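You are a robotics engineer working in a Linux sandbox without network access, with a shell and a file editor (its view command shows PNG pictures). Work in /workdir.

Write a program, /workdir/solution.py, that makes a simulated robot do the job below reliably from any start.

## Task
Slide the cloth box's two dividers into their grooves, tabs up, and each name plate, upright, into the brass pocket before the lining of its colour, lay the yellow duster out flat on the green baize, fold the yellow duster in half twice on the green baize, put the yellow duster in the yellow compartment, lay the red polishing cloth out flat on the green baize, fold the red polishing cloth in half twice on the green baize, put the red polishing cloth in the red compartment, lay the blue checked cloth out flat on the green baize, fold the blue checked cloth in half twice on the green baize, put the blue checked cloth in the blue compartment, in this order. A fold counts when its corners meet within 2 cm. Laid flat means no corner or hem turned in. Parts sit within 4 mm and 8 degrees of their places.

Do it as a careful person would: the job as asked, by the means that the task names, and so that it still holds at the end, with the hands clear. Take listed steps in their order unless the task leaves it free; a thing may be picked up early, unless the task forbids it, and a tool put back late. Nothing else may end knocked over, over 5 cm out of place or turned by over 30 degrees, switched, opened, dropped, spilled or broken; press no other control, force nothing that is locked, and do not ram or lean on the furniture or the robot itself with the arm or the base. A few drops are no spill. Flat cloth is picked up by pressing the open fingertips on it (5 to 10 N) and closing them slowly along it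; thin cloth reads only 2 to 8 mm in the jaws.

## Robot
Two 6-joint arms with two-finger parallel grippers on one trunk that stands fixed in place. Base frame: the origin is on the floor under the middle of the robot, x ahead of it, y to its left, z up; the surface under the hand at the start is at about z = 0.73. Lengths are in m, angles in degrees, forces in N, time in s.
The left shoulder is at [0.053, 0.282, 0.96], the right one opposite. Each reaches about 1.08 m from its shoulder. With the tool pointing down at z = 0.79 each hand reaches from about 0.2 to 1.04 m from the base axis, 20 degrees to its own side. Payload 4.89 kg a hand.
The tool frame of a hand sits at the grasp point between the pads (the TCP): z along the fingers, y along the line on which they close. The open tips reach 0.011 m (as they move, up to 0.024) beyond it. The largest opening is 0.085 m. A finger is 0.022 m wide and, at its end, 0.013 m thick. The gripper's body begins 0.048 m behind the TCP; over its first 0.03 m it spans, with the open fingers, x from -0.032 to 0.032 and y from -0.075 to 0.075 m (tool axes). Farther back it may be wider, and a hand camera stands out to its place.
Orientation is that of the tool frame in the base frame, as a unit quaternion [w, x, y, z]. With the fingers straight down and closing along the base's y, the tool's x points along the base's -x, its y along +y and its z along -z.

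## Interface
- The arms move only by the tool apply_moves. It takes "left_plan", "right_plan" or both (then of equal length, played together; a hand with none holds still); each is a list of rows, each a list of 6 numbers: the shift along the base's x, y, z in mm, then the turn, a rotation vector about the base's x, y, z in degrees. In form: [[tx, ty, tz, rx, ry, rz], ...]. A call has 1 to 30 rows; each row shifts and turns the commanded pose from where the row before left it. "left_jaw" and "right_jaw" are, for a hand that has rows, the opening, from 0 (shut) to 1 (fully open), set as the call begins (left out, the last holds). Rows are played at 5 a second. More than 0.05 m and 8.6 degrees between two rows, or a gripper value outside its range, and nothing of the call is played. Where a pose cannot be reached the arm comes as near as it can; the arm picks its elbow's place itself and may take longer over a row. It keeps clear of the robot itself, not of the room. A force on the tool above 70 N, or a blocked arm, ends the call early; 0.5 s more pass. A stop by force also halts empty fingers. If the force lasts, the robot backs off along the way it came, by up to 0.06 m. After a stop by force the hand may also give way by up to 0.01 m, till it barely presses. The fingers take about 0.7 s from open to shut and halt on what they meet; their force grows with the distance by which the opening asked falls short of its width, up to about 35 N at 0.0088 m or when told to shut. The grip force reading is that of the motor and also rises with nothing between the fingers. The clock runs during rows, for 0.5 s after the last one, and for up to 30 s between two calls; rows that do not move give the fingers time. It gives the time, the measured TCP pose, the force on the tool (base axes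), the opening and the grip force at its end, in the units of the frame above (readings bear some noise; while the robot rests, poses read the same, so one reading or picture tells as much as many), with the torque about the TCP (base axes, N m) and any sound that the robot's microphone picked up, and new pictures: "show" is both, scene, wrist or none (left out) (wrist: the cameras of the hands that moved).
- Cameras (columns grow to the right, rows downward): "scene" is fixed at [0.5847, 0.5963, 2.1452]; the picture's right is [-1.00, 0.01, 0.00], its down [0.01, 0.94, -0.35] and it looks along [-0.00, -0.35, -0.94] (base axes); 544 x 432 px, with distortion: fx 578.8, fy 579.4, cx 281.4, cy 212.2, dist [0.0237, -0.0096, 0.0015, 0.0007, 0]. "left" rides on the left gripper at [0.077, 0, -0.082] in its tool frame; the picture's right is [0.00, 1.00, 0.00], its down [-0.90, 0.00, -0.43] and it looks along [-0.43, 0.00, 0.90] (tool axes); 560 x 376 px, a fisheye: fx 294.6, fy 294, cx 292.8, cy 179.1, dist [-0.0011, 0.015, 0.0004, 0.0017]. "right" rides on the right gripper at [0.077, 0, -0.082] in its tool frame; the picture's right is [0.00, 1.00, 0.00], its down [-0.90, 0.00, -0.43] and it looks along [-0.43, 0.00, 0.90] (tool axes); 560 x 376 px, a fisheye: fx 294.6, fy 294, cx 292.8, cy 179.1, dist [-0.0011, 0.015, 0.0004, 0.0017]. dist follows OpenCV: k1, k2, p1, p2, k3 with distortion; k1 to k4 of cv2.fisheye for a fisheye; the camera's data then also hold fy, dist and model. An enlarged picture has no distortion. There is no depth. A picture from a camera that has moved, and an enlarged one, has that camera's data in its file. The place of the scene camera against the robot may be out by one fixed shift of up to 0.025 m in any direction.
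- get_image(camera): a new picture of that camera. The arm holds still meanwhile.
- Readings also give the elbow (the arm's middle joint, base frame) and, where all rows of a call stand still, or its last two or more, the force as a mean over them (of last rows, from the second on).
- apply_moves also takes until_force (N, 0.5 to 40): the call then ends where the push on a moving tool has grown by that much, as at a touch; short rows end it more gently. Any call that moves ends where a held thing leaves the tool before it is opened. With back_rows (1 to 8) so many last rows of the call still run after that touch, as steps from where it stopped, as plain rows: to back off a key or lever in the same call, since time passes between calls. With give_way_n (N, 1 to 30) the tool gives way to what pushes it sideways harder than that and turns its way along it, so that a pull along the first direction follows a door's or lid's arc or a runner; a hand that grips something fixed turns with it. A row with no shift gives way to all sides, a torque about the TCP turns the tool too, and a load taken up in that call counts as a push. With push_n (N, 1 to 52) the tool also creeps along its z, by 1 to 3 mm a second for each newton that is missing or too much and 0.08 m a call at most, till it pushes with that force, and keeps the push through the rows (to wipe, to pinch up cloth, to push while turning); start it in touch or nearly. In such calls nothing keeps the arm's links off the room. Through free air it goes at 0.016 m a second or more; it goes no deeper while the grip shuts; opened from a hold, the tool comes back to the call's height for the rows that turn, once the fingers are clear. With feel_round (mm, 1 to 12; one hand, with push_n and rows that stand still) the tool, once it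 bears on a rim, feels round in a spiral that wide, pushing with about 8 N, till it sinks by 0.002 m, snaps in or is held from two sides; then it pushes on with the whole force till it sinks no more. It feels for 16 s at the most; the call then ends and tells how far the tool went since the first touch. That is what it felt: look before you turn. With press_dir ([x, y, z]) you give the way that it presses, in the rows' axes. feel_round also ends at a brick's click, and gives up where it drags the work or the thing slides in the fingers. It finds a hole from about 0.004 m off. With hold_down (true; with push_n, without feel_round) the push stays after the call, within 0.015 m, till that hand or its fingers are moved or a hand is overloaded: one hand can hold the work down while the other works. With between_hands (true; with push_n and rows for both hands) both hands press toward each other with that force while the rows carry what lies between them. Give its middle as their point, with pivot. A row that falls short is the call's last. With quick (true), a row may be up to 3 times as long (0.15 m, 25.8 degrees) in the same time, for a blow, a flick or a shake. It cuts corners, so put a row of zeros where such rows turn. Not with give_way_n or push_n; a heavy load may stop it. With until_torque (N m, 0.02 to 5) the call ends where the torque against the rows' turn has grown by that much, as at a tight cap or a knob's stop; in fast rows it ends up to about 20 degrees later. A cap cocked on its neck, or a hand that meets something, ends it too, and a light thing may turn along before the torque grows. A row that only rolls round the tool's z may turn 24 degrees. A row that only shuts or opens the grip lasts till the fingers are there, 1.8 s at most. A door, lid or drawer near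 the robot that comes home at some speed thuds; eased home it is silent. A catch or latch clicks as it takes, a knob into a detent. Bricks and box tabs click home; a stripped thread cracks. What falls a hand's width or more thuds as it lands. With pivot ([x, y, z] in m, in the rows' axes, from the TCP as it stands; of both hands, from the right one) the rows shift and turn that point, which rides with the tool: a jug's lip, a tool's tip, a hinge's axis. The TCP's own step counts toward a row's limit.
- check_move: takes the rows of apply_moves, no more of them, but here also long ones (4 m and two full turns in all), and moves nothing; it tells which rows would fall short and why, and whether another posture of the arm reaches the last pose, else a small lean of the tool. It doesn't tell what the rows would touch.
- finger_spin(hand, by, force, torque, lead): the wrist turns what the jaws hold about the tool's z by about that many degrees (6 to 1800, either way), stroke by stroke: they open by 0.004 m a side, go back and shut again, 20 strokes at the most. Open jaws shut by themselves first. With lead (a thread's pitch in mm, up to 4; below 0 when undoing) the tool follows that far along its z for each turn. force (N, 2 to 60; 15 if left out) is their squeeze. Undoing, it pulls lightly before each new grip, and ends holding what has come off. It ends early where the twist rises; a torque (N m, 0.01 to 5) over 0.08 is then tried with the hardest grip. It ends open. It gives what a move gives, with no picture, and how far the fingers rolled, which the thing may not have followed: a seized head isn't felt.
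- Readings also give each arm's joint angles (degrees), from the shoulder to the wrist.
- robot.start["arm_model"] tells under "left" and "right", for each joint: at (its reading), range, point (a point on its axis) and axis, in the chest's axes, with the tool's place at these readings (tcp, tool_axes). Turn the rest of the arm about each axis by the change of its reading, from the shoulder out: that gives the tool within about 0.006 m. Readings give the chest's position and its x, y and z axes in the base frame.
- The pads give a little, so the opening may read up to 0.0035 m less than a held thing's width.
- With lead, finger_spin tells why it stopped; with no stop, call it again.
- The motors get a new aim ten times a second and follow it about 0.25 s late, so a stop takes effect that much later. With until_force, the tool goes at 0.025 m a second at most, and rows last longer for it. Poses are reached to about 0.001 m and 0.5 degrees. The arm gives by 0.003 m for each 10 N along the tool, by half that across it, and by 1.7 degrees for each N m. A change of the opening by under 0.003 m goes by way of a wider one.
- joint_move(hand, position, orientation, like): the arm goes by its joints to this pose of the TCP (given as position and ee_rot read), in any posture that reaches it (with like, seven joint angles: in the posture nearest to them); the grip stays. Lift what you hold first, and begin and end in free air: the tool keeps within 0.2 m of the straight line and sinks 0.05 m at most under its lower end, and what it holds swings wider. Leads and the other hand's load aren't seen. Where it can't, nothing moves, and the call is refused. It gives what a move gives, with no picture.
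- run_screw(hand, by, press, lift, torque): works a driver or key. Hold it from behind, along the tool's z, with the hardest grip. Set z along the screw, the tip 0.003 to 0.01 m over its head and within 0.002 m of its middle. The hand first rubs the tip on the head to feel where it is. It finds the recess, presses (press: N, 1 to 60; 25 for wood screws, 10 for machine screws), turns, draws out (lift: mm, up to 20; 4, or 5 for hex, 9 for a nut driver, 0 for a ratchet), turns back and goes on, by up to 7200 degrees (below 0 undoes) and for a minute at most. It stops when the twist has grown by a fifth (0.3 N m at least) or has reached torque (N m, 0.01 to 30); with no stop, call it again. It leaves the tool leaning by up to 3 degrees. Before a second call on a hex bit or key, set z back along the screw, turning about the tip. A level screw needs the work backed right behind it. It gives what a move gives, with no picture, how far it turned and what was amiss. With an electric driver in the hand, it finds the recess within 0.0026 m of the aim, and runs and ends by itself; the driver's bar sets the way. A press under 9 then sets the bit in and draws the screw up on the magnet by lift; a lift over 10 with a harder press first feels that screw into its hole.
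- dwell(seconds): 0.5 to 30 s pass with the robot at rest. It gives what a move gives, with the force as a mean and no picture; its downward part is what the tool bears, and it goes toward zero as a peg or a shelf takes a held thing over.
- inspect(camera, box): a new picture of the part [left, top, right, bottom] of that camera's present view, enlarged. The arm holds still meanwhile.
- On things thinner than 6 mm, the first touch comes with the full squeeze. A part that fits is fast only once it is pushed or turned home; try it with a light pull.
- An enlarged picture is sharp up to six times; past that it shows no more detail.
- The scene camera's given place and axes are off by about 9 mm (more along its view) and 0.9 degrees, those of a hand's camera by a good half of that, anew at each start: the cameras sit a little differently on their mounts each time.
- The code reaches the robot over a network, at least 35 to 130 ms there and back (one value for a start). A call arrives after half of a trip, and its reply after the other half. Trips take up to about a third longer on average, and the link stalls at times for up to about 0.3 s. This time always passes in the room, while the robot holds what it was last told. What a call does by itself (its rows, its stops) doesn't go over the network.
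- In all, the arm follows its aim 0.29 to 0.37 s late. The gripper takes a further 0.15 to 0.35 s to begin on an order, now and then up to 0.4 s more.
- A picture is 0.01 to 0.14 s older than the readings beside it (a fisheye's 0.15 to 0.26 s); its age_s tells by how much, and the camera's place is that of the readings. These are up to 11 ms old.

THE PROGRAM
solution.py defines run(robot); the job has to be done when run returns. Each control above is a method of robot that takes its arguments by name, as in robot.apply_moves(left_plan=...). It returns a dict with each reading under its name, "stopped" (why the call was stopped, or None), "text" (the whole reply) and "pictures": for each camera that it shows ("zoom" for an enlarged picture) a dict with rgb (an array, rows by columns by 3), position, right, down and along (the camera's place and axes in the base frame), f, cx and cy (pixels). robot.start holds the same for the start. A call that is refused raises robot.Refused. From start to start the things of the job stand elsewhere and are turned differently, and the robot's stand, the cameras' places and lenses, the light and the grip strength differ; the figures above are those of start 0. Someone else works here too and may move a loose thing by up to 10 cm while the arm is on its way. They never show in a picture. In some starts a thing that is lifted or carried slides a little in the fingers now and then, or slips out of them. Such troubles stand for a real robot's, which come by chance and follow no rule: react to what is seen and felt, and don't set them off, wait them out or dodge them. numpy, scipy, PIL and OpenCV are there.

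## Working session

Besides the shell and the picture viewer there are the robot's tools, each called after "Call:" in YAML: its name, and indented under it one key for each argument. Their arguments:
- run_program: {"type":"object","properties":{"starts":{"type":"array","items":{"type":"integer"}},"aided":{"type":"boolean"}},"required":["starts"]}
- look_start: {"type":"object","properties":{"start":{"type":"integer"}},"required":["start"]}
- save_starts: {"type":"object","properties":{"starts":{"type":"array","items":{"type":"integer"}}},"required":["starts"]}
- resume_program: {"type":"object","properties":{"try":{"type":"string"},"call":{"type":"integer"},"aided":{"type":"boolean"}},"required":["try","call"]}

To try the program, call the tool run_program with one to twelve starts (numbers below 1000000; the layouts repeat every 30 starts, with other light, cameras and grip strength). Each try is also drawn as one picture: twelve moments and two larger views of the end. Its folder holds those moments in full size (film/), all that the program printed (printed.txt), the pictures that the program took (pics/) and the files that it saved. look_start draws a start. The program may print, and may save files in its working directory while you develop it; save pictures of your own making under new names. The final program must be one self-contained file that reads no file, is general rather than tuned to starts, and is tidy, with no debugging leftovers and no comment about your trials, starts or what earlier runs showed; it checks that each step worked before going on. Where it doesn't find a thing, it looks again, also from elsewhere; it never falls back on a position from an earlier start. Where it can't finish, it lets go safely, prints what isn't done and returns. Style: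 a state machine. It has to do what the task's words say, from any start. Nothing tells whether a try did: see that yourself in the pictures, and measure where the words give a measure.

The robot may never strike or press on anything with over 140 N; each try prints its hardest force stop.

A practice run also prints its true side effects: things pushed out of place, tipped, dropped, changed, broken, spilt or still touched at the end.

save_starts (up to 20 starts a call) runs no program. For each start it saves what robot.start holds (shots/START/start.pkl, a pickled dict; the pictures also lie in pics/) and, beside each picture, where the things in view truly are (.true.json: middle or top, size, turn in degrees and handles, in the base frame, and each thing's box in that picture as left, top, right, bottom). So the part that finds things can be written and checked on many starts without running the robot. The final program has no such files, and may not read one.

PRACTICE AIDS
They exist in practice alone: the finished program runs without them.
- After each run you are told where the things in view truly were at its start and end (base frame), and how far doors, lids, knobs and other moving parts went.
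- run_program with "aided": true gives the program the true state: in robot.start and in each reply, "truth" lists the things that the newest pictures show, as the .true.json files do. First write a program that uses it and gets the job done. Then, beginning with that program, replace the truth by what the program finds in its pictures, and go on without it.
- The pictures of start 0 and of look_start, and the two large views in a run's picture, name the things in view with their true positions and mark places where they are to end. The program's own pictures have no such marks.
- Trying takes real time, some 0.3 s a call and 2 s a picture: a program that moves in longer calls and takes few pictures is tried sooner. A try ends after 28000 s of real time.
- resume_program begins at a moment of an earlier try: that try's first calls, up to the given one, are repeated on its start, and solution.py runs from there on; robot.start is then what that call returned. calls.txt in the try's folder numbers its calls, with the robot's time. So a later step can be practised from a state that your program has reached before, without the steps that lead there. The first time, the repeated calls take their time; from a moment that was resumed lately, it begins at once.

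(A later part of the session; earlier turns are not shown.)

```bash
cd /workdir; cat src/a_*.py src/b_*.py
```

```text
from collections import namedtuple
from contextlib import suppress
from enum import Enum, auto
from functools import lru_cache
from itertools import combinations, product, takewhile
from math import atan2, cos, degrees, hypot, radians, sin

import cv2
import numpy as np
from scipy.optimize import least_squares
from scipy.spatial.transform import Rotation

HANDS = ("left", "right")
OTHER = {"left": "right", "right": "left"}
SIDE = {"left": 1.0, "right": -1.0}
UP = np.array([0.0, 0.0, 1.0])
GAMMA = 2.2


class Trouble(Exception):
    """A step did not work and cannot go on as planned."""


class Astray(Trouble):
    """A thing is not where it was looked for."""


# ---------------------------------------------------------------- geometry

def unit(v):
    return np.asarray(v, float) / max(hypot(*v), 1e-12)


def cross(a, b):
    return np.array([a[1] * b[2] - a[2] * b[1], a[2] * b[0] - a[0] * b[2], a[0] * b[1] - a[1] * b[0]])


def at(xy, z):
    return np.array([xy[0], xy[1], z], float)


def heading(v):
    return degrees(atan2(v[1], v[0]))


def toward(angle):
    return np.array([cos(radians(angle)), sin(radians(angle))])


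def wrap(angle, period=360.0):
    return (angle + period / 2) % period - period / 2


def across(v):
    return np.array([-v[1], v[0]])


def turn(vector):
    """The matrix of a rotation vector in degrees."""
    return cv2.Rodrigues(np.radians(np.asarray(vector, float)))[0]


def turn_between(a, b):
    """The rotation vector, in degrees about the base axes, that takes a to b."""
    return np.degrees(cv2.Rodrigues(b @ a.T)[0][:, 0])


def pointing(yaw=0.0, lean=0.0, azimuth=0.0):
    """Tool axes: fingers down, turned by yaw, then leaned so that they point toward azimuth."""
    axis = -across(toward(azimuth))
    return turn(at(axis, 0) * lean) @ turn(UP * yaw) @ np.diag([-1.0, 1.0, -1.0])


class Pose:
    """A rigid placement: axes as the columns of r, origin p."""

    def __init__(self, p, r=None):
        self.p = np.array(p, float)
        self.r = np.eye(3) if r is None else np.array(r, float)

    @staticmethod
    def flat(x, y, z, yaw):
        return Pose([x, y, z], turn(UP * yaw))

    def __call__(self, points):
        return np.asarray(points, float) @ self.r.T + self.p

    def __mul__(self, other):
        return Pose(self(other.p), self.r @ other.r)

    def inverse(self):
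        return Pose(-self.r.T @ self.p, self.r.T)

    def shifted(self, by):
        return Pose(self.p + np.asarray(by, float), self.r)

    def nudged(self, six):
        """Shifted (mm) and turned (degrees) along and about its own axes."""
        return self * Pose(np.asarray(six[:3]) / 1000, turn(six[3:]))

    @property
    def yaw(self):
        return heading(self.r[:, 0])


def rectangle(half_x, half_y, z=0.0, middle=(0.0, 0.0)):
    """Corners, counter-clockwise."""
    return np.array([[middle[0] + a * half_x, middle[1] + b * half_y, z]
                     for a, b in ((1, 1), (-1, 1), (-1, -1), (1, -1))])


def scatter(points):
    """The greatest distance between two of these points."""
    return max(np.linalg.norm(a - b) for a, b in combinations(points, 2))


def cheapest(options):
    """The choice of the least cost among pairs (cost, choice); None if there is none."""
    return min(options, key=lambda option: option[0], default=(0, None))[1]


def sides(corners):
    return [(corners[k], corners[(k + 1) % len(corners)]) for k in range(len(corners))]


# ---------------------------------------------------------------- pictures

def sample(image, pixels):
    """Bilinear samples of an image at an array of (column, row) positions."""
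    shape = pixels.shape[:-1]
    flat = np.ascontiguousarray(pixels, np.float32).reshape(-1, 2)
    count = len(flat)
    flat = np.vstack([flat, np.zeros((-count % 1024, 2), np.float32)]).reshape(-1, 1024, 2)
    out = cv2.remap(image, flat, None, cv2.INTER_LINEAR, borderMode=cv2.BORDER_CONSTANT)
    return out.reshape((-1,) + image.shape[2:])[:count].reshape(shape + image.shape[2:])


def balanced(rgb, gain):
    """A picture with its colours scaled by gain; what is burnt out stays white."""
    glare = np.clip((rgb.min(axis=-1, keepdims=True) - 215.0) / 35, 0, 1)
    return (rgb * (gain + glare * (1 - gain))).astype(np.float32)


class View:
    """A picture with its camera.

    mount corrects the camera's given place and gain its colours; grip is the pose and the
    opening of the hand that carries it.
    """

    def __init__(self, camera, picture, mount=np.zeros(6), gain=1.0, grip=None):
        self.camera, self.grip = camera, grip
        self.rgb = balanced(picture["rgb"], gain)
        self.size = np.array(self.rgb.shape[1::-1])
        axes = np.column_stack([picture["right"], picture["down"], picture["along"]])
        self.given = Pose(picture["position"], Rotation.from_matrix(axes).as_matrix())
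        self.focal = np.array([picture["f"], picture.get("fy", picture["f"])])
        self.centre = np.array([picture["cx"], picture["cy"]]) - 0.5
        self.model = picture.get("model")
        self.dist = picture.get("dist")
        self.pose = self.given.nudged(mount)
        self.grain = max(1.0, self.focal[0] / 600)

    def project(self, points, pose=None):
        c = (pose or self.pose).inverse()(points)
        if self.model == "fisheye":
            r = np.maximum(np.hypot(c[..., 0], c[..., 1]), 1e-9)
            angle = np.arctan2(r, c[..., 2])
            xy = c[..., :2] * (self._bent(np.minimum(angle, 1.5)) / r)[..., None]
        else:
            xy = c[..., :2] / np.maximum(c[..., 2:], 1e-3)
            if self.model:
                xy = self._distorted(np.clip(xy, -1.5, 1.5))
        return xy * self.focal + self.centre

    def _bent(self, angle):
        return angle * (1 + sum(k * angle ** (2 * n + 2) for n, k in enumerate(self.dist)))

    def _distorted(self, xy):
        k1, k2, p1, p2, k3 = self.dist
        x, y = xy[..., 0], xy[..., 1]
        s = x * x + y * y
        g = 1 + s * (k1 + s * (k2 + s * k3))
        return np.stack([x * g + 2 * p1 * x * y + p2 * (s + 2 * x * x),
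                         y * g + p1 * (s + 2 * y * y) + 2 * p2 * x * y], -1)

    def rays(self, pixels):
        seen = (np.asarray(pixels, float) - self.centre) / self.focal
        if self.model == "fisheye":
            r = np.maximum(np.linalg.norm(seen, axis=-1, keepdims=True), 1e-9)
            angle = r.copy()
            for _ in range(6):
                angle -= (self._bent(angle) - r) * angle / self._bent(angle)
            d = np.concatenate([seen / r * np.sin(angle), np.cos(angle)], -1)
        else:
            xy = seen.copy()
            for _ in range(6 if self.model else 0):
                xy -= self._distorted(xy) - seen
            d = np.concatenate([xy, np.ones_like(xy[..., :1])], -1)
            d /= np.linalg.norm(d, axis=-1, keepdims=True)
        return d @ self.pose.r.T

    def on_level(self, pixels, z):
        """Where the pixels' rays meet the level plane at z."""
        d = self.rays(pixels)
        return self.pose.p + d * ((z - self.pose.p[2]) / np.minimum(d[..., 2:], -1e-6))

    def shows(self, pixels, margin=1.0):
        return np.all((pixels >= margin) & (pixels <= self.size - 1 - margin), axis=-1)

    def sees(self, points):
        """Which points are in the picture and not behind the hand's own fingers."""
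        shown = self.shows(self.project(points), 2)
        if self.grip is None:
            return shown
        pose, opening = self.grip
        eye = pose.inverse()(self.pose.p)
        way = pose.inverse()(points) - eye
        front, back = (eye + way * (x - eye[0]) / np.minimum(way[..., :1], -1e-6) for x in (0.02, -0.014))
        between_pads = np.abs(back[..., 1]) < opening / 2 - 0.005
        beside = np.abs(front[..., 1]) > opening / 2 + np.where(front[..., 2] > -0.008, 0.02, 0.036)
        return shown & ((between_pads | beside) & (front[..., 2] > -0.03) | (front[..., 2] > tip_reach(opening) - 0.002))

    def colours(self, points):
        """The colours seen at points of the room; black where they are out of the picture."""
        pixels = self.project(points)
        return sample(self.rgb, pixels) * self.shows(pixels)[..., None]


class Plan:
    """A grid of square cells on a level plane; rows run along x and columns along y."""

    def __init__(self, low, high, z, cell):
        self.low, self.cell = np.array(low, float), cell
        self.shape = tuple(np.round((np.array(high) - self.low) / cell).astype(int))
        rows, columns = np.indices(self.shape)
        self.points = np.dstack([self.low[0] + rows * cell, self.low[1] + columns * cell,
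                                 np.full(self.shape, float(z))])

    def place(self, pixels):
        return self.low + np.asarray(pixels, float)[..., ::-1] * self.cell

    def pixel(self, points):
        return ((np.asarray(points, float)[..., :2] - self.low) / self.cell)[..., ::-1]

    def region(self, polygon):
        mask = np.zeros(self.shape, np.uint8)
        cv2.fillPoly(mask, [np.round(self.pixel(polygon) * 16).astype(np.int32)], 1, shift=4)
        return mask > 0


def hue_saturation_value(rgb):
    hsv = cv2.cvtColor(np.ascontiguousarray(rgb, np.float32).reshape(-1, 1, 3) / 255, cv2.COLOR_RGB2HSV)
    return [hsv[..., k].reshape(rgb.shape[:-1]) for k in range(3)]


# Middle of the hue, its spread, and the least saturation.
HUES = {"green": (143, 38, 0.26), "yellow": (45, 12, 0.58), "red": (356, 11, 0.50),
        "blue": (221, 22, 0.22), "oak": (34, 10, 0.24), "mahogany": (14, 11, 0.22)}


def coloured(rgb, colour):
    """Which of the samples have the named colour; "pale" is the table top or a label."""
    hue, saturation, value = hue_saturation_value(rgb)
    if colour == "pale":
        return (saturation < 0.33) & (value > 0.27)
    middle, spread, least = HUES[colour]
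    return (np.abs(wrap(hue - middle)) < spread) & (saturation > least) & (value > 0.08)


def biggest_patch(mask):
    count, labels, stats, _ = cv2.connectedComponentsWithStats(mask.astype(np.uint8))
    if count < 2:
        return np.zeros(mask.shape, bool)
    return labels == 1 + np.argmax(stats[1:, cv2.CC_STAT_AREA])


def without_specks(mask, least):
    _, labels, stats, _ = cv2.connectedComponentsWithStats(mask.astype(np.uint8))
    return (labels > 0) & (stats[labels, cv2.CC_STAT_AREA] >= least)


def morph(mask, how, size):
    disc = cv2.getStructuringElement(cv2.MORPH_ELLIPSE, (size, size))
    return cv2.morphologyEx(mask.astype(np.uint8), how, disc) > 0


Edge = namedtuple("Edge", "a b test hull", defaults=[None])
Fit = namedtuple("Fit", "numbers place found expected")


def between(left, right):
    """An edge test for two named colours."""
    return lambda a, b: coloured(a, left) & coloured(b, right)


def silhouette(half_x, half_y, low, high, test):
    """The edges that can bound the picture of a cuboid; test takes the colours inside and outside of it."""
    foot, top = (rectangle(half_x, half_y, z) for z in (low, high))
    return [Edge(*ends, test, np.vstack([foot, top]))
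            for pair in sides(foot) + sides(top) + list(zip(foot, top)) for ends in (pair, pair[::-1])]


def trace_edge(view, a, b, reach, test, spacing=4.0):
    """Find the edge that is expected from a to b, at most reach pixels to either side.

    test(colours on the left, colours on the right) tells where a step is of the right
    kind, left and right as seen in the picture when going from a to b. Gives a row (share
    along the edge, pixel, normal) for each find, and the number of places that were in view.
    """
    coarse = view.project(a + np.linspace(0, 1, 9)[:, None] * (b - a))
    count = int(np.clip(np.linalg.norm(np.diff(coarse, axis=0), axis=1).sum() / spacing, 3, 80))
    share = (np.arange(count) + 0.5) / count
    points = a + share[:, None] * (b - a)
    pixels = view.project(points)
    along = view.project(points + 1e-3 * (b - a)) - pixels
    along /= np.maximum(np.linalg.norm(along, axis=1, keepdims=True), 1e-9)
    normal = np.column_stack([-along[:, 1], along[:, 0]])
    offsets = np.arange(-np.ceil(reach) - 3.5, np.ceil(reach) + 3.6, 0.5)
    lines = pixels[:, None] + offsets[:, None] * normal[:, None]
    profile = sum(sample(view.rgb, lines + k * along[:, None]) for k in (-1.0, 0.0, 1.0)) / 3
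    inner = np.arange(7, len(offsets) - 7)
    before, after = profile[:, inner - 6], profile[:, inner + 6]
    step = np.linalg.norm(profile[:, inner + 2] - profile[:, inner - 2], axis=-1)
    fitting = test(before, after) & view.shows(lines[:, inner - 7], 2) & view.shows(lines[:, inner + 7], 2)
    best = np.argmax(step * fitting, axis=1)
    k = np.arange(count)
    in_view = view.sees(points)
    good = fitting[k, best] & (step[k, best] > 10) & in_view
    left, right = before[k, best] ** GAMMA, after[k, best] ** GAMMA
    window = profile[k[:, None], inner[best][:, None] + np.arange(-5, 6)] ** GAMMA
    blend = np.einsum("nkc,nc->nk", window - left[:, None], right - left)
    blend /= np.maximum(np.sum((right - left) ** 2, axis=1), 1.0)[:, None]
    where = offsets[inner[best]] + 0.5 * (5.5 - np.clip(blend, 0, 1).sum(axis=1))
    return np.column_stack([share, pixels + where[:, None] * normal, normal])[good], in_view.sum()


def trace_edges(view, edges, place, reach):
    """Trace the edges of a thing at a place, reach metres to either side; each row begins with its edge's index."""
    finds, expected = [np.zeros((0, 6))], np.zeros(len(edges))
    eye = place.inverse()(view.pose.p)
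    for index, (a, b, test, hull) in enumerate(edges):
        if hull is None or np.max((hull - eye) @ cross(a - eye, b - eye)) < 1e-12:
            width = reach * view.focal[0] / np.linalg.norm((a + b) / 2 - eye)
            rows, expected[index] = trace_edge(view, place(a), place(b), max(width, 1.5), test)
            finds.append(np.column_stack([np.full(len(rows), index), rows]))
    return np.vstack(finds), expected


def fit_edges(views, edges, place, sigma, reaches, camera=lambda numbers, view: view.pose):
    """Fit numbers so that a thing's edges lie on those in the pictures.

    place(numbers) is the thing's pose and camera(numbers, view) that of a view; the numbers
    begin at zero and may stray by about sigma; reaches are the search widths of the passes.
    """
    sigma = np.array(sigma, float)
    scaled = np.zeros(len(sigma))
    ends = np.array([edge[:2] for edge in edges])

    def misses(trial, finds):
        out = []
        for view, rows in zip(views, finds):
            a, b = ends[rows[:, 0].astype(int)].transpose(1, 0, 2)
            seen = view.project(place(trial * sigma)(a + rows[:, 1:2] * (b - a)), camera(trial * sigma, view))
            out.append(np.sum((seen - rows[:, 2:4]) * rows[:, 4:6], axis=1) / view.grain)
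        return np.concatenate(out + [0.4 * trial])

    for reach in reaches:
        finds, expected = zip(*(trace_edges(view, edges, place(scaled * sigma), reach) for view in views))
        for loss, scale in (("soft_l1", 0.4), ("cauchy", 0.6)):
< truncated lines 371-422 >
..., -0.11, 0.024], [0, 0, -0.115, 0.045],
                       [0, 0, -0.16, 0.046], [0, 0, -0.2, 0.05], [0, 0, -0.26, 0.05]])
FINGER_BALLS = 4
CHAIN = np.vstack([np.linspace(a, b, n) for a, b, n in zip(np.eye(4), np.eye(4)[1:], (4, 5, 11))])


def tip_reach(opening):
    """How far the fingertips stand beyond the TCP at this opening."""
    return np.sqrt(0.057 ** 2 - (opening / 2 - 0.005) ** 2) - 0.0325


@lru_cache(maxsize=64)
def hand_points(opening):
    """Points on the outside of the fingers, the gripper's body and the camera, in the tool's frame."""
    tip, half = tip_reach(opening), opening / 2
    profile = np.array([[half, tip], [half + 0.013, tip], [half + 0.015, tip - 0.033],
                        [half + 0.036, tip - 0.052], [0.066 + 0.1 * opening, -0.075]])
    line = np.vstack([np.linspace(a, b, n, endpoint=False) for a, b, n in zip(profile, profile[1:], (2, 4, 3, 6))])
    fingers = [(x * (1 + 12 * (tip - z)), side * y, z) for x in (-0.011, 0, 0.011) for side in (-1, 1) for y, z in line]
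    palm = product((-0.036, 0, 0.036), (-0.024, -0.008, 0.008, 0.024), (-0.049,))
    camera = product((0.055, 0.07, 0.085, 0.104), (-0.024, -0.008, 0.008, 0.024), (-0.07,))
    return np.array([*fingers, *palm, *camera])


def tips_at(point, r, opening):
    """The pose that has the middle of the fingertips over point, and their lowest edge at its height."""
    lowest = 0.011 * abs(r[2, 0]) + (opening / 2 + 0.013) * abs(r[2, 1])
    return Pose(np.asarray(point) - tip_reach(opening) * r[:, 2] + lowest * UP, r)


def swing_and_twist(r):
    """Split tool axes into a lean (rotation vector, degrees) and a yaw before it."""
    axis = cross(-UP, r[:, 2])
    lean = unit(axis) * degrees(atan2(hypot(*axis), -r[2, 2]))
    return lean, heading(-(turn(-lean) @ r)[:, 0])


class Arm:
    """What one arm can reach, worked out from the robot's own model of it."""

    def __init__(self, model, chest):
        points = np.array(model["point"]) + chest
        pitch = np.array(model["axis"][1])
        tcp = np.array(model["tcp"]) + chest

        def in_plane(v):
            return np.linalg.norm(v - pitch * (v @ pitch))

        self.base = points[0]
        self.offset = (points[5] - points[0]) @ pitch
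        self.upper, self.fore = in_plane(points[3] - points[1]), in_plane(points[4] - points[3])
        self.crank = in_plane(points[6] - points[5] - np.array(model["axis"][6])
                              * ((points[6] - points[5]) @ model["axis"][6]))
        self.hand_length = abs((tcp - points[5]) @ model["axis"][6])

    def wrist(self, pose):
        return pose.p - self.hand_length * pose.r[:, 2]

    def heading(self, pose):
        out = (self.wrist(pose) - self.base)[:2]
        return heading(out) - degrees(np.arcsin(self.offset / max(hypot(*out), abs(self.offset))))

    def links(self, pose):
        """The axis of the arm's bending joints, that of the wrist's middle one, and the forearm's end."""
        pitch = at(across(toward(self.heading(pose))), 0)
        crank = unit(cross(pose.r[:, 2], pitch))
        return pitch, crank, self.wrist(pose) - self.crank * crank - self.offset * pitch

    def slack(self, pose):
        """Room left before a joint's end, in metres; below zero the pose is out of reach."""
        pitch, crank, end = self.links(pose)
        length = np.linalg.norm(end - self.base)
        roll = np.degrees(np.arccos(np.clip(-pose.r[:, 0] @ crank, -1, 1)))
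        return min(self.upper + self.fore - 0.012 - length, length - 0.17, (168 - roll) / 500,
                   (0.9 - abs(pose.r[:, 2] @ pitch)) / 4)

    def balls(self, pose):
        """Balls (x, y, z, radius) that fill the hand and the forearm."""
        pitch, crank, end = self.links(pose)
        length = np.linalg.norm(end - self.base)
        along = (end - self.base) / length
        run = (length ** 2 + self.upper ** 2 - self.fore ** 2) / (2 * length)
        elbow = self.base + run * along + np.sqrt(max(self.upper ** 2 - run ** 2, 0)) * cross(along, pitch)
        joints = [self.wrist(pose), end + self.offset * pitch, end, elbow]
        chain = CHAIN @ joints
        return np.vstack([np.column_stack([pose(HAND_BALLS[:, :3]), HAND_BALLS[:, 3]]),
                          np.column_stack([chain, np.full(len(chain), 0.055)])])

    def yaw(self, pose):
        """The tool's yaw, counted so that equal steps of it do not cross the wrist's stop."""
        ahead = self.heading(pose)
        return ahead + wrap(swing_and_twist(pose.r)[1] - ahead)

    def between(self, a, b, steps):
        """Poses from a to b, both included, in equal steps."""
        ends = [np.r_[pose.p, swing_and_twist(pose.r)[0], self.yaw(pose)] for pose in (a, b)]
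        return [Pose(n[:3], turn(n[3:6]) @ pointing(n[6])) for n in np.linspace(*ends, steps + 1)]


class Body:
    """The robot: moves by poses, and takes pictures with corrected cameras."""

    def __init__(self, robot):
        self.robot = robot
        self.readings = robot.start
        chest = np.array(robot.start["chest position"])
        self.arms = {hand: Arm(robot.start["arm_model"][hand], chest) for hand in HANDS}
        self.mounts = {camera: np.zeros(6) for camera in HANDS + ("scene",)}
        self.gains = {camera: np.ones(3) for camera in self.mounts}
        self.jaws = {hand: WIDEST for hand in HANDS}
        self.obstacles = {}
        self.wall = np.inf

    def pose(self, hand):
        w, x, y, z = self.readings[hand + "_ee_rot"]
        return Pose(self.readings[hand + "_position"], Rotation.from_quat([x, y, z, w]).as_matrix())

    def opening(self, hand):
        return self.readings[hand + "_opening"]

    def is_at(self, hand, pose, distance=0.015, angle=5.0):
        here = self.pose(hand)
        return np.linalg.norm(here.p - pose.p) < distance and np.linalg.norm(turn_between(here.r, pose.r)) < angle

    def force(self, hand):
        return np.array(self.readings.get(hand + "_mean force", self.readings[hand + "_contact_force"]))

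    def reaches(self, hand, pose):
        """Whether an arm can take this pose and stay off the wall behind the table."""
        arm = self.arms[hand]
        if arm.slack(pose) <= 0:
            return False
        return pose.p[0] < self.wall - 0.25 or np.max(arm.balls(pose)[FINGER_BALLS:] @ [1, 0, 0, 1]) < self.wall

    def passable(self, paths):
        """Whether the robot itself finds these paths in reach, from where its hands are."""
        rows = self.rows_along(paths, 0.5, 60.0)
        try:
            reply = self.robot.check_move(**{hand + "_plan": np.array(r[:30]).tolist() for hand, r in rows.items()})
        except self.robot.Refused:
            return False
        dbg("check", reply["text"][:150])  #DBG
        return "every row is in reach" in reply["text"]

    def clearance(self, poses):
        """The gap between the two arms at these poses."""
        a, b = (self.arms[hand].balls(poses[hand]) for hand in HANDS)
        return np.min(np.linalg.norm(a[:, None, :3] - b[:, :3], axis=2) - a[:, None, 3] - b[:, 3])

    def gap(self, points, without=()):
        """The gap between these points and the nearest obstacle; obstacles are lists of (pose, half size)."""
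        middle, gap = points.mean(axis=0), np.inf
        for name, blocks in self.obstacles.items():
            for place, half in blocks if name not in without else ():
                if np.max(np.abs((middle - place.p) @ place.r) - half) < 0.13:
                    out = np.abs((points - place.p) @ place.r) - half
                    gap = min(gap, np.min(np.linalg.norm(np.maximum(out, 0), axis=1) + np.minimum(out.max(axis=1), 0)))
        return gap

    def room(self, pose, opening, without=()):
        """The gap round a hand at this pose."""
        return self.gap(pose(hand_points(opening)), without)

    def outward(self, hand, point):
        return heading(np.asarray(point)[:2] - self.arms[hand].base[:2])

    def play(self, rows, jaws=None, **options):
        """Play rows for one hand or both; tells whether they ran to their end."""
        count = max(len(r) for r in rows.values())
        rows = {hand: list(r) + [np.zeros(6)] * (count - len(r)) for hand, r in rows.items()}
        orders = {hand + "_jaw": float(np.clip(width / WIDEST, 0, 1)) for hand, width in (jaws or {}).items()}
        self.jaws.update(jaws or {})
        for first in range(0, count, 30):
            plans = {hand + "_plan": [[float(v) for v in row] for row in r[first:first + 30]]
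                     for hand, r in rows.items()}
            self.readings = self.robot.apply_moves(**plans, **orders, **options)
            orders = {}
            dbg_call(self, plans, jaws, options)  #DBG
            if self.readings["stopped"]:
                return False
        return True

    def rows_along(self, paths, step, swing):
        """Rows that lead each hand through its poses, the hands keeping step with each other."""
        rows = {hand: [] for hand in paths}
        last = {hand: self.pose(hand) for hand in paths}
        for goals in zip(*paths.values()):
            goals = dict(zip(paths, goals))
            count = 1
            for hand, goal in goals.items():
                marks = self.arms[hand].between(last[hand], goal, 4)
                angle = 4.1 * max(np.linalg.norm(turn_between(a.r, b.r)) for a, b in zip(marks, marks[1:]))
                count = max(count, np.linalg.norm(goal.p - last[hand].p) / step, angle / swing)
            count = int(np.ceil(count))
            for hand, goal in goals.items():
                marks = self.arms[hand].between(last[hand], goal, count)
                rows[hand] += [np.r_[(b.p - a.p) * 1000, turn_between(a.r, b.r)] for a, b in zip(marks, marks[1:])]
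            last = goals
        return rows

    def follow(self, paths, step=0.045, swing=8.0, jaws=None, rest=0, **options):
        """Lead hands through lists of poses; tells whether no stop came in between."""
        rows = self.rows_along(paths, step, swing)
        dbg_goal(self, paths)  #DBG
        for hand in rows:
            rows[hand] += [np.zeros(6)] * rest
        return self.play(rows, jaws, **options)

    def travel(self, paths, **how):
        """Follow paths through free air, and make sure that the hands arrive."""
        done = self.follow(paths, **how)
        for hand, path in paths.items():
            if not (done and self.is_at(hand, path[-1])):
                raise Trouble(f"the {hand} hand did not get where it was sent")

    def hurry(self, paths, **how):
        """Travel well above the table, briskly if the hands are empty."""
        pace = {} if any(self.loaded(hand) for hand in paths) else {"step": 0.08, "swing": 17.0, "quick": True}
        self.travel(paths, **pace, **how)

    def shift(self, shifts, step=0.045, jaws=None, **options):
        """Shift hands from their commanded places."""
        count = max(1, int(np.ceil(max(np.linalg.norm(s) for s in shifts.values()) / step)))
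        return self.play({hand: [np.r_[np.asarray(s) * 1000 / count, 0, 0, 0]] * count
                          for hand, s in shifts.items()}, jaws, **options)

    def stay(self, hands, rows=1, jaw=None, **options):
        jaws = None if jaw is None else {hand: jaw for hand in hands}
        return self.play({hand: [np.zeros(6)] * rows for hand in hands}, jaws, **options)

    def press(self, hands):
        """Bear down with the fingertips on what lies just under them."""
        for _ in range(6):
            if all(self.force(hand)[2] > 3 for hand in hands):
                break
            self.stay(hands, 2, push_n=7)

    def pinch(self, hands):
        """Press the open fingertips down on cloth, and close them along it."""
        self.press(hands)
        self.stay(hands, 2, jaw=0, push_n=7)

    def sweep(self, ways, first, last):
        """Pressing down, go from one opening to another with one finger at rest; ways point to the other finger."""
        count = int(np.ceil(abs(last - first) / 0.012))
        for opening in np.linspace(first, last, count + 1)[1:]:
            rows = {hand: [np.r_[way * 500 * (last - first) / count, 0, 0, 0, 0], np.zeros(6)] for hand, way in ways.items()}
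            self.play(rows, {hand: opening for hand in ways}, push_n=7)

    def drag(self, shifts):
        """Press the shut fingertips on cloth, slide it along by these shifts, and lift them off."""
        self.press(list(shifts))
        self.shift({hand: at(shift, 0) for hand, shift in shifts.items()}, step=0.005, push_n=5)
        self.shift({hand: 0.04 * UP for hand in shifts})

    def loaded(self, hand):
        """Whether the fingers are shut on something."""
        return self.jaws[hand] == 0 and self.opening(hand) > 0.0006

    def look(self, camera, box=None):
        if box is None:
            reply = self.robot.get_image(camera=camera)
            _S["truth"] = reply.get("truth"); note_truth(reply)  #DBG
            picture = reply["pictures"][camera]
        else:
            picture = self.robot.inspect(camera=camera, box=[int(v) for v in box])["pictures"]["zoom"]
        grip = (self.pose(camera), self.opening(camera)) if camera in HANDS else None
        dbg_view(camera, picture, np.r_[self.mounts[camera], self.gains[camera]], grip)  #DBG
        return View(camera, picture, self.mounts[camera], self.gains[camera], grip)

    def zoom(self, view, points, margin=0.015):
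        """An enlargement, from a camera that still has this view, of these points and a margin round them."""
        pixels = view.project(np.asarray(points)[:, None] + margin * np.vstack([np.eye(3), -np.eye(3)])).reshape(-1, 2)
        low = np.clip(pixels.min(0), 0, view.size - 20)
        return self.look(view.camera, [*low, *np.clip(pixels.max(0), low + 19, view.size - 1)])

    def viewpoint(self, hand, target, distance, yaw=0.0, off_axis=15.0, lean=0.0, azimuth=None):
        """A pose from which the hand's camera sees target, off_axis degrees from the fingers' way."""
        sight = turn([0, -off_axis, 0]) @ UP
        away = self.outward(hand, target)
        for more in range(0, 61, 3):
            r = pointing(yaw, lean, yaw if azimuth is None else azimuth)
            r = turn(at(-across(toward(away)), 0) * more) @ r
            pose = Pose(np.asarray(target) - r @ (distance * sight + CAMERA), r)
            if self.reaches(hand, pose):
                return pose
        raise Trouble(f"the {hand} hand cannot get a view of that place")

    def stance(self, hand, point, yaw=0.0, lean=0.0, azimuth=0.0):
        """A pose with the TCP at point, leaned away from the shoulder no more than it takes."""
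        away = at(-across(toward(self.outward(hand, point))), 0)
        for more in range(0, 76, 3):
            pose = Pose(point, turn(away * more) @ pointing(yaw, lean, azimuth))
            if self.reaches(hand, pose):
                return pose
        raise Trouble(f"the {hand} hand cannot reach that place")
```

```bash
cd /workdir; sed -n 368,415p src/a_*.py; sed -n 1,10p src/b_*.py; cat src/c_*.py
```

```text
    for reach in reaches:
        finds, expected = zip(*(trace_edges(view, edges, place(scaled * sigma), reach) for view in views))
        for loss, scale in (("soft_l1", 0.4), ("cauchy", 0.6)):
            scaled = least_squares(misses, scaled, loss=loss, f_scale=scale, max_nfev=20, args=(finds,)).x
        for view in views:
            view.pose = camera(scaled * sigma, view)
    indices = np.vstack(finds)[:, 0].astype(int)
    found = np.bincount(indices, np.abs(misses(scaled, finds)[:len(indices)]) < 1.0, len(edges))
    dbg_fit(views, edges, place(scaled * sigma), finds)  #DBG
    return Fit(scaled * sigma, place(scaled * sigma), found, sum(expected))


def agreement(views, marks, place):
    """How well the views show a thing at a place; its marks are pairs of a colour test and points in its own frame."""
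    def share(test, points):
        passed = np.concatenate([test(view.colours(points))[view.sees(points)] for view in views])
        return passed.sum() / max(len(passed), 1)

    return np.mean([share(test, place(points)) for test, points in marks])


def search(views, marks, low, high, level, free):
    """The upright place between low and high where a thing's marks agree best with the views, and how well.

    Each mark's points are of one height; free(plan) tells where the thing's middle may be.
    """
    cell = 0.004
    radius = int(max(np.abs(points[:, :2]).sum(1).max() for _, points in marks) / cell) + 1
    maps = []
    for test, points in marks:
        plan = Plan(np.array(low) - radius * cell, np.array(high) + radius * cell, level + points[0, 2], cell)
        seen = [view.sees(plan.points) for view in views]
        agreed = sum(test(view.colours(plan.points)) & mask for view, mask in zip(views, seen))
        maps.append((agreed / np.maximum(sum(seen), 1)).astype(np.float32))
    allowed = free(plan)[radius:-radius, radius:-radius]
    rows, columns = allowed.shape

    def best_at(yaw):
        total = np.zeros((rows, columns), np.float32)
        for (_, points), share in zip(marks, maps):
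            for row, column in np.round(Pose.flat(0, 0, 0, yaw)(points)[:, :2] / cell).astype(int) + radius:
                total += share[row:row + rows, column:column + columns] / len(points)
        _, score, _, pixel = cv2.minMaxLoc(cv2.blur(total, (2, 2), anchor=(0, 0)) * allowed)
        return score / len(marks), yaw, plan.place(np.array(pixel) + radius + 0.5)

    _, yaw, _ = max((best_at(yaw) for yaw in range(0, 360, 4)), key=lambda entry: entry[0])
    score, yaw, middle = max((best_at(yaw + more) for more in range(-3, 4)), key=lambda entry: entry[0])
    return Pose.flat(*middle, level, yaw), score
# ---------------------------------------------------------------- the arms

WIDEST = 0.085
CAMERA = np.array([0.077, 0.0, -0.082])
HAND_BALLS = np.array([[0, 0.03, 0.005, 0.02], [0, -0.03, 0.005, 0.02], [0, 0.04, -0.04, 0.027],
                       [0, -0.04, -0.04, 0.027], [0, 0.03, -0.075, 0.036], [0, -0.03, -0.075, 0.036],
                       [0.082, 0, -0.092, 0.028], [-0.045, 0, -0.11, 0.024], [0, 0, -0.115, 0.045],
                       [0, 0, -0.16, 0.046], [0, 0, -0.2, 0.05], [0, 0, -0.26, 0.05]])
FINGER_BALLS = 4
CHAIN = np.vstack([np.linspace(a, b, n) for a, b, n in zip(np.eye(4), np.eye(4)[1:], (4, 5, 11))])
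# ---------------------------------------------------------------- the table

BAIZE_HALF = (0.1525, 0.175)
TABLE_HALF_WIDTH = 0.52
TABLE_DEPTH = 0.54
NOMINAL_LEVEL = 0.73


def green_middle(views):
    """The middle of the baize as these views show it, or None."""
    plan = Plan((0.1, -1.0), (1.2, 1.0), NOMINAL_LEVEL, 0.004)
    green = sum(coloured(view.colours(plan.points), "green") for view in views) > 0
    rows, columns = np.nonzero(biggest_patch(morph(green, cv2.MORPH_OPEN, 5)))
    if len(rows) * plan.cell ** 2 < 0.04:
        return None
    low = plan.place([np.percentile(columns, 0.5), np.percentile(rows, 0.5)])
    high = plan.place([np.percentile(columns, 99.5), np.percentile(rows, 99.5)])
    if np.any(np.abs(high - low - 2 * np.array(BAIZE_HALF)) > 0.06):
        return None
    return (low + high) / 2


def calibrate(views, middle, level, level_sigma):
    """Fit the baize's place and the hand cameras' mounts to the baize's edges."""
    def mount(numbers, hand):
        return numbers[4:10] if hand == "left" else numbers[10:16]

    for view in views:
        view.pose = view.given
    fit = fit_edges(views, [Edge(a, b, between("green", "pale")) for a, b in sides(rectangle(*BAIZE_HALF))],
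                    lambda numbers: Pose.flat(*numbers[:4] + (*middle, level, 0)),
                    [0.03, 0.03, level_sigma, 3] + [4, 4, 4, 0.5, 0.5, 0.5] * 2, [0.03, 0.01, 0.003, 0.001],
                    lambda numbers, view: view.given.nudged(mount(numbers, view.camera)))
    dbg("calibration", fit.numbers, fit.found)  #DBG
    if np.sort(fit.found)[1] < 60:
        raise Trouble("too little of the baize's edge was seen")
    return fit.place, {hand: mount(fit.numbers, hand) for hand in HANDS}


class Table:
    """Where the baize and the table are, and the places where idle hands wait."""

    def __init__(self, body):
        self.body = body
        self.middle = self.level = self.near = None

    def at(self, x, y, height=0.0):
        """A point given from the middle of the baize."""
        return np.array([self.middle[0] + x, self.middle[1] + y, self.level + height])

    def shared_spot(self, height=0.0):
        """A point over the baize that both hands reach well."""
        return self.at(-0.03, np.clip(-self.middle[1], -0.07, 0.07), height)

    def waiting_pose(self, hand, busy=()):
        """Where a hand waits: high up on its own side, and well clear of these poses of the other one."""
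        base, here, side = self.body.arms[hand].base, self.body.pose(hand), SIDE[hand]
        spot = self.at(-0.08, 0.44 * side, 0.25)
        spot[1] = side * max(side * spot[1], abs(base[1]) + 0.08, *(side * pose.p[1] + 0.27 for pose in busy))
        way = spot[:2] - base[:2]
        pose = self.body.stance(hand, at(base[:2] + unit(way) * np.clip(hypot(*way), 0.4, 0.75), spot[2]))
        return here if here.p[2] > spot[2] - 0.03 and side * (here.p[1] - pose.p[1]) > -0.02 else pose

    def make_way(self, hand, *poses):
        """Send the other hand out of the way of one that is to take these poses."""
        self.send({OTHER[hand]: self.waiting_pose(OTHER[hand], [self.body.pose(hand), *poses])})

    def bring(self, hand, pose, jaw=None, rest=0, onward=()):
        """Send one hand to a pose, and the other out of its way there and on through more poses."""
        aside = self.waiting_pose(OTHER[hand], [self.body.pose(hand), pose, *onward])
        self.send({OTHER[hand]: aside, hand: pose}, None if jaw is None else {hand: jaw}, rest)

    def send(self, goals, jaws=None, rest=0):
        """Bring hands to these poses over the top of things. What is held stays held."""
        body = self.body
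        jaws = {hand: width for hand, width in (jaws or {}).items() if not body.loaded(hand)}
        goals = {hand: goal for hand, goal in goals.items() if hand in jaws or not body.is_at(hand, goal)}
        if not goals:
            return
        paths = {}
        for hand, goal in goals.items():
            here = body.pose(hand)
            paths[hand] = [self.raised(hand, here), self.raised(hand, goal), goal]
        keep = [k for k in range(2) if any(
            np.linalg.norm(path[k].p - (path[2] if k else body.pose(hand)).p) > 0.005 for hand, path in paths.items())]
        paths = {hand: [path[k] for k in keep + [2]] for hand, path in paths.items()}
        if len(paths) == 1 or body.passable(paths):
            body.hurry(paths, jaws=jaws, rest=rest)
            return
        for hand in sorted(paths, key=lambda hand: not body.passable({hand: paths[hand]})):
            body.hurry({hand: paths[hand]}, jaws={hand: jaws[hand]} if hand in jaws else None, rest=rest)

    def raised(self, hand, pose, height=0.125):
        """The pose lifted to at least this height, and drawn toward the shoulder if the arm is too short for that."""
        arm, lifted = self.body.arms[hand], Pose(at(pose.p, max(pose.p[2], self.level + height)), pose.r)
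        drawn = (lifted.shifted(at(unit((arm.base - pose.p)[:2]) * far, 0)) for far in np.arange(0, 0.06, 0.005))
        return next((pose for pose in drawn if arm.slack(pose) > 0), lifted)

    def untangle(self):
        """Move the hands up and apart by small steps, one at a time, until the arms are well clear of each other."""
        body = self.body
        for _ in range(8):
            poses = {hand: body.pose(hand) for hand in HANDS}
            if body.clearance(poses) > 0.04:
                return
            steps = [{hand: poses[hand].shifted(0.04 * unit(way))} for hand in HANDS
                     for way in product((-1, 0, 1), (-1, 0, 1), (0, 1)) if any(way)]
            for step in sorted(steps, key=lambda step: -body.clearance({**poses, **step})):
                (hand, pose), = step.items()
                if body.reaches(hand, pose) and body.room(pose, body.jaws[hand]) > 0.003 and body.passable({hand: [pose]}):
                    body.follow({hand: [pose]}, step=0.02)
                    break

    def set_down(self, hand):
        """Lower what a hand holds until it touches, let go of it, and rise."""
        body = self.body
        body.shift({hand: (self.level + 0.03 - body.pose(hand).p[2]) * UP}, step=0.005, until_force=3)
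        body.stay([hand], 1, jaw=body.opening(hand) + 0.015)
        body.shift({hand: 0.08 * UP})

    def supports(self, points, margin):
        """Which of these points are over the table, at least so far from its edges."""
        (low, high), points = self.bounds, np.asarray(points)[..., :2]
        return np.all((points > low + margin) & (points < high - margin), axis=-1)

    def find_baize(self):
        body = self.body
        views = [View(camera, picture) for camera, picture in body.robot.start["pictures"].items()]
        middle = green_middle(views)
        for sideways in (0.12, 0.12, -0.2):
            if middle is not None:
                break
            body.shift({hand: [0, sideways * SIDE[hand], 0] for hand in HANDS})
            views += [body.look(camera) for camera in HANDS + ("scene",)]
            middle = green_middle(views[-3:])
            middle = green_middle(views) if middle is None else middle
        if middle is None:
            raise Trouble("the green baize was not found")
        self.middle, self.level = middle, NOMINAL_LEVEL

    def survey(self):
        """Find the baize, calibrate both hand cameras on it, and feel the table's height."""
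        body = self.body
        self.find_baize()
        views = []
        for hand in HANDS:
            poses = [body.viewpoint(hand, self.at(0, 0), distance, yaw * SIDE[hand], 17, lean)
                     for yaw, distance, lean in ((70, 0.30, 0), (0, 0.27, 14), (-70, 0.30, 0), (0, 0.37, 0))]
            self.make_way(hand, *poses)
            for pose in poses:
                self.send({hand: pose}, rest=2)
                views.append(body.look(hand))
        for hand in HANDS:
            self.balance(hand, [view for view in views if view.camera == hand])
        baize, _ = calibrate(views, self.middle, self.level, 0.02)
        self.middle, self.level = baize.p[:2], baize.p[2]
        hand = "right" if body.reaches("right", Pose(self.at(0, -0.1, 0.1), pointing())) else "left"
        self.level = self.feel_level(hand)
        baize, mounts = calibrate(views, self.middle, self.level, 1e-6)
        self.middle = baize.p[:2]
        body.mounts.update(mounts)
        self.near = self.find_near_edge(views)
        body.wall = self.near + TABLE_DEPTH - 0.01
        dbg("table", self.middle, self.level, self.near)  #DBG
        return views

    def balance(self, camera, views):
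        """Set a camera's colours, and those of its views, so that the table top beside the baize is grey."""
        points = [self.at(x, y) for x, y in product(np.linspace(-0.13, 0.13, 20), (-0.23, -0.21, 0.21, 0.23, 0.25))]
        colours = np.vstack([view.colours(points) for view in views])
        white = np.median(colours[coloured(colours, "pale")], axis=0)
        self.body.gains[camera] = white.mean() / white
        for view in views:
            view.rgb = balanced(view.rgb, self.body.gains[camera])

    def feel_level(self, hand):
        body = self.body
        spot = Pose(self.at(0, 0.1 * SIDE[hand], 0.125), pointing())
        self.bring(hand, spot, 0.02)
        body.travel({hand: [Pose(at(spot.p, self.level + tip_reach(0.02) + 0.012), spot.r)]}, step=0.03)
        if body.shift({hand: -0.024 * UP}, step=0.003, until_force=3):
            raise Trouble("the table was not felt where it was seen")
        body.stay([hand], 3)
        level = body.pose(hand).p[2] - tip_reach(0.02)
        dbg("touch", level, body.force(hand))  #DBG
        body.shift({hand: 0.1 * UP}, jaws={hand: WIDEST})
        return level

    def find_near_edge(self, views):
        edge = Edge(at((0, 0.17), 0), at((0, -0.17), 0), lambda a, b: coloured(a, "pale") & (a.sum(-1) > 1.1 * b.sum(-1)))
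        guess = Pose(self.at(-BAIZE_HALF[0] - 0.017, 0))
        return fit_edges(views, [edge], lambda numbers: guess.shifted([numbers[0], 0, 0]), [0.01], [0.008, 0.002]).place.p[0]

    @property
    def bounds(self):
        """Two opposite corners of the table top."""
        return (np.array([self.near, self.middle[1] - TABLE_HALF_WIDTH]),
                np.array([self.near + TABLE_DEPTH, self.middle[1] + TABLE_HALF_WIDTH]))

    def overview(self, ahead=0.0):
        """Four views that cover the table between them."""
        views = []
        for sideways in (0.16, 0.4):
            self.send({hand: self.body.viewpoint(hand, self.at(ahead, sideways * SIDE[hand]), 0.48, 0, 14)
                       for hand in HANDS}, jaws={hand: WIDEST for hand in HANDS}, rest=2)
            views += [self.body.look(hand) for hand in HANDS]
        return views

    def nearest_hand(self, point):
        return min(HANDS, key=lambda hand: np.linalg.norm(self.body.arms[hand].base[:2] - point[:2]))

    def close_views(self, point, distance, apart, hand=None):
        """Two views of a point, from either side of it."""
        body, hand = self.body, hand or self.nearest_hand(point)
        views = []
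        for side in sorted((-1, 1), key=lambda side: side * (point[1] - body.pose(hand).p[1])):
            pose = body.viewpoint(hand, point + [0, side * apart / 2, 0], distance, 0, 16)
            self.bring(hand, pose, WIDEST, rest=2)
            views.append(body.look(hand))
        return views

    def free(self, plan, margin=0.002, without=()):
        """The cells of a plan that no obstacle stands on."""
        mask = np.ones(plan.shape, bool)
        for name, blocks in self.body.obstacles.items():
            for place, half in blocks if name not in without else ():
                mask &= ~plan.region(place(rectangle(*half[:2] + margin)))
        return mask

    def visible(self, view, plan):
        """The cells of a plan that a view shows, with no obstacle on or before them."""
        mask, eye, level = view.sees(plan.points), view.pose.p, plan.points[0, 0, 2]
        for blocks in self.body.obstacles.values():
            for place, half in blocks:
                corners = place(np.array(list(product(*zip(-half - 0.003, half + 0.003)))))
                if half[2] > 0.005:
                    shadow = eye + (corners - eye) * (level - eye[2]) / (corners[:, 2:] - eye[2])
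                    mask &= ~plan.region(cv2.convexHull(shadow[:, :2].astype(np.float32))[:, 0])
        return mask
```

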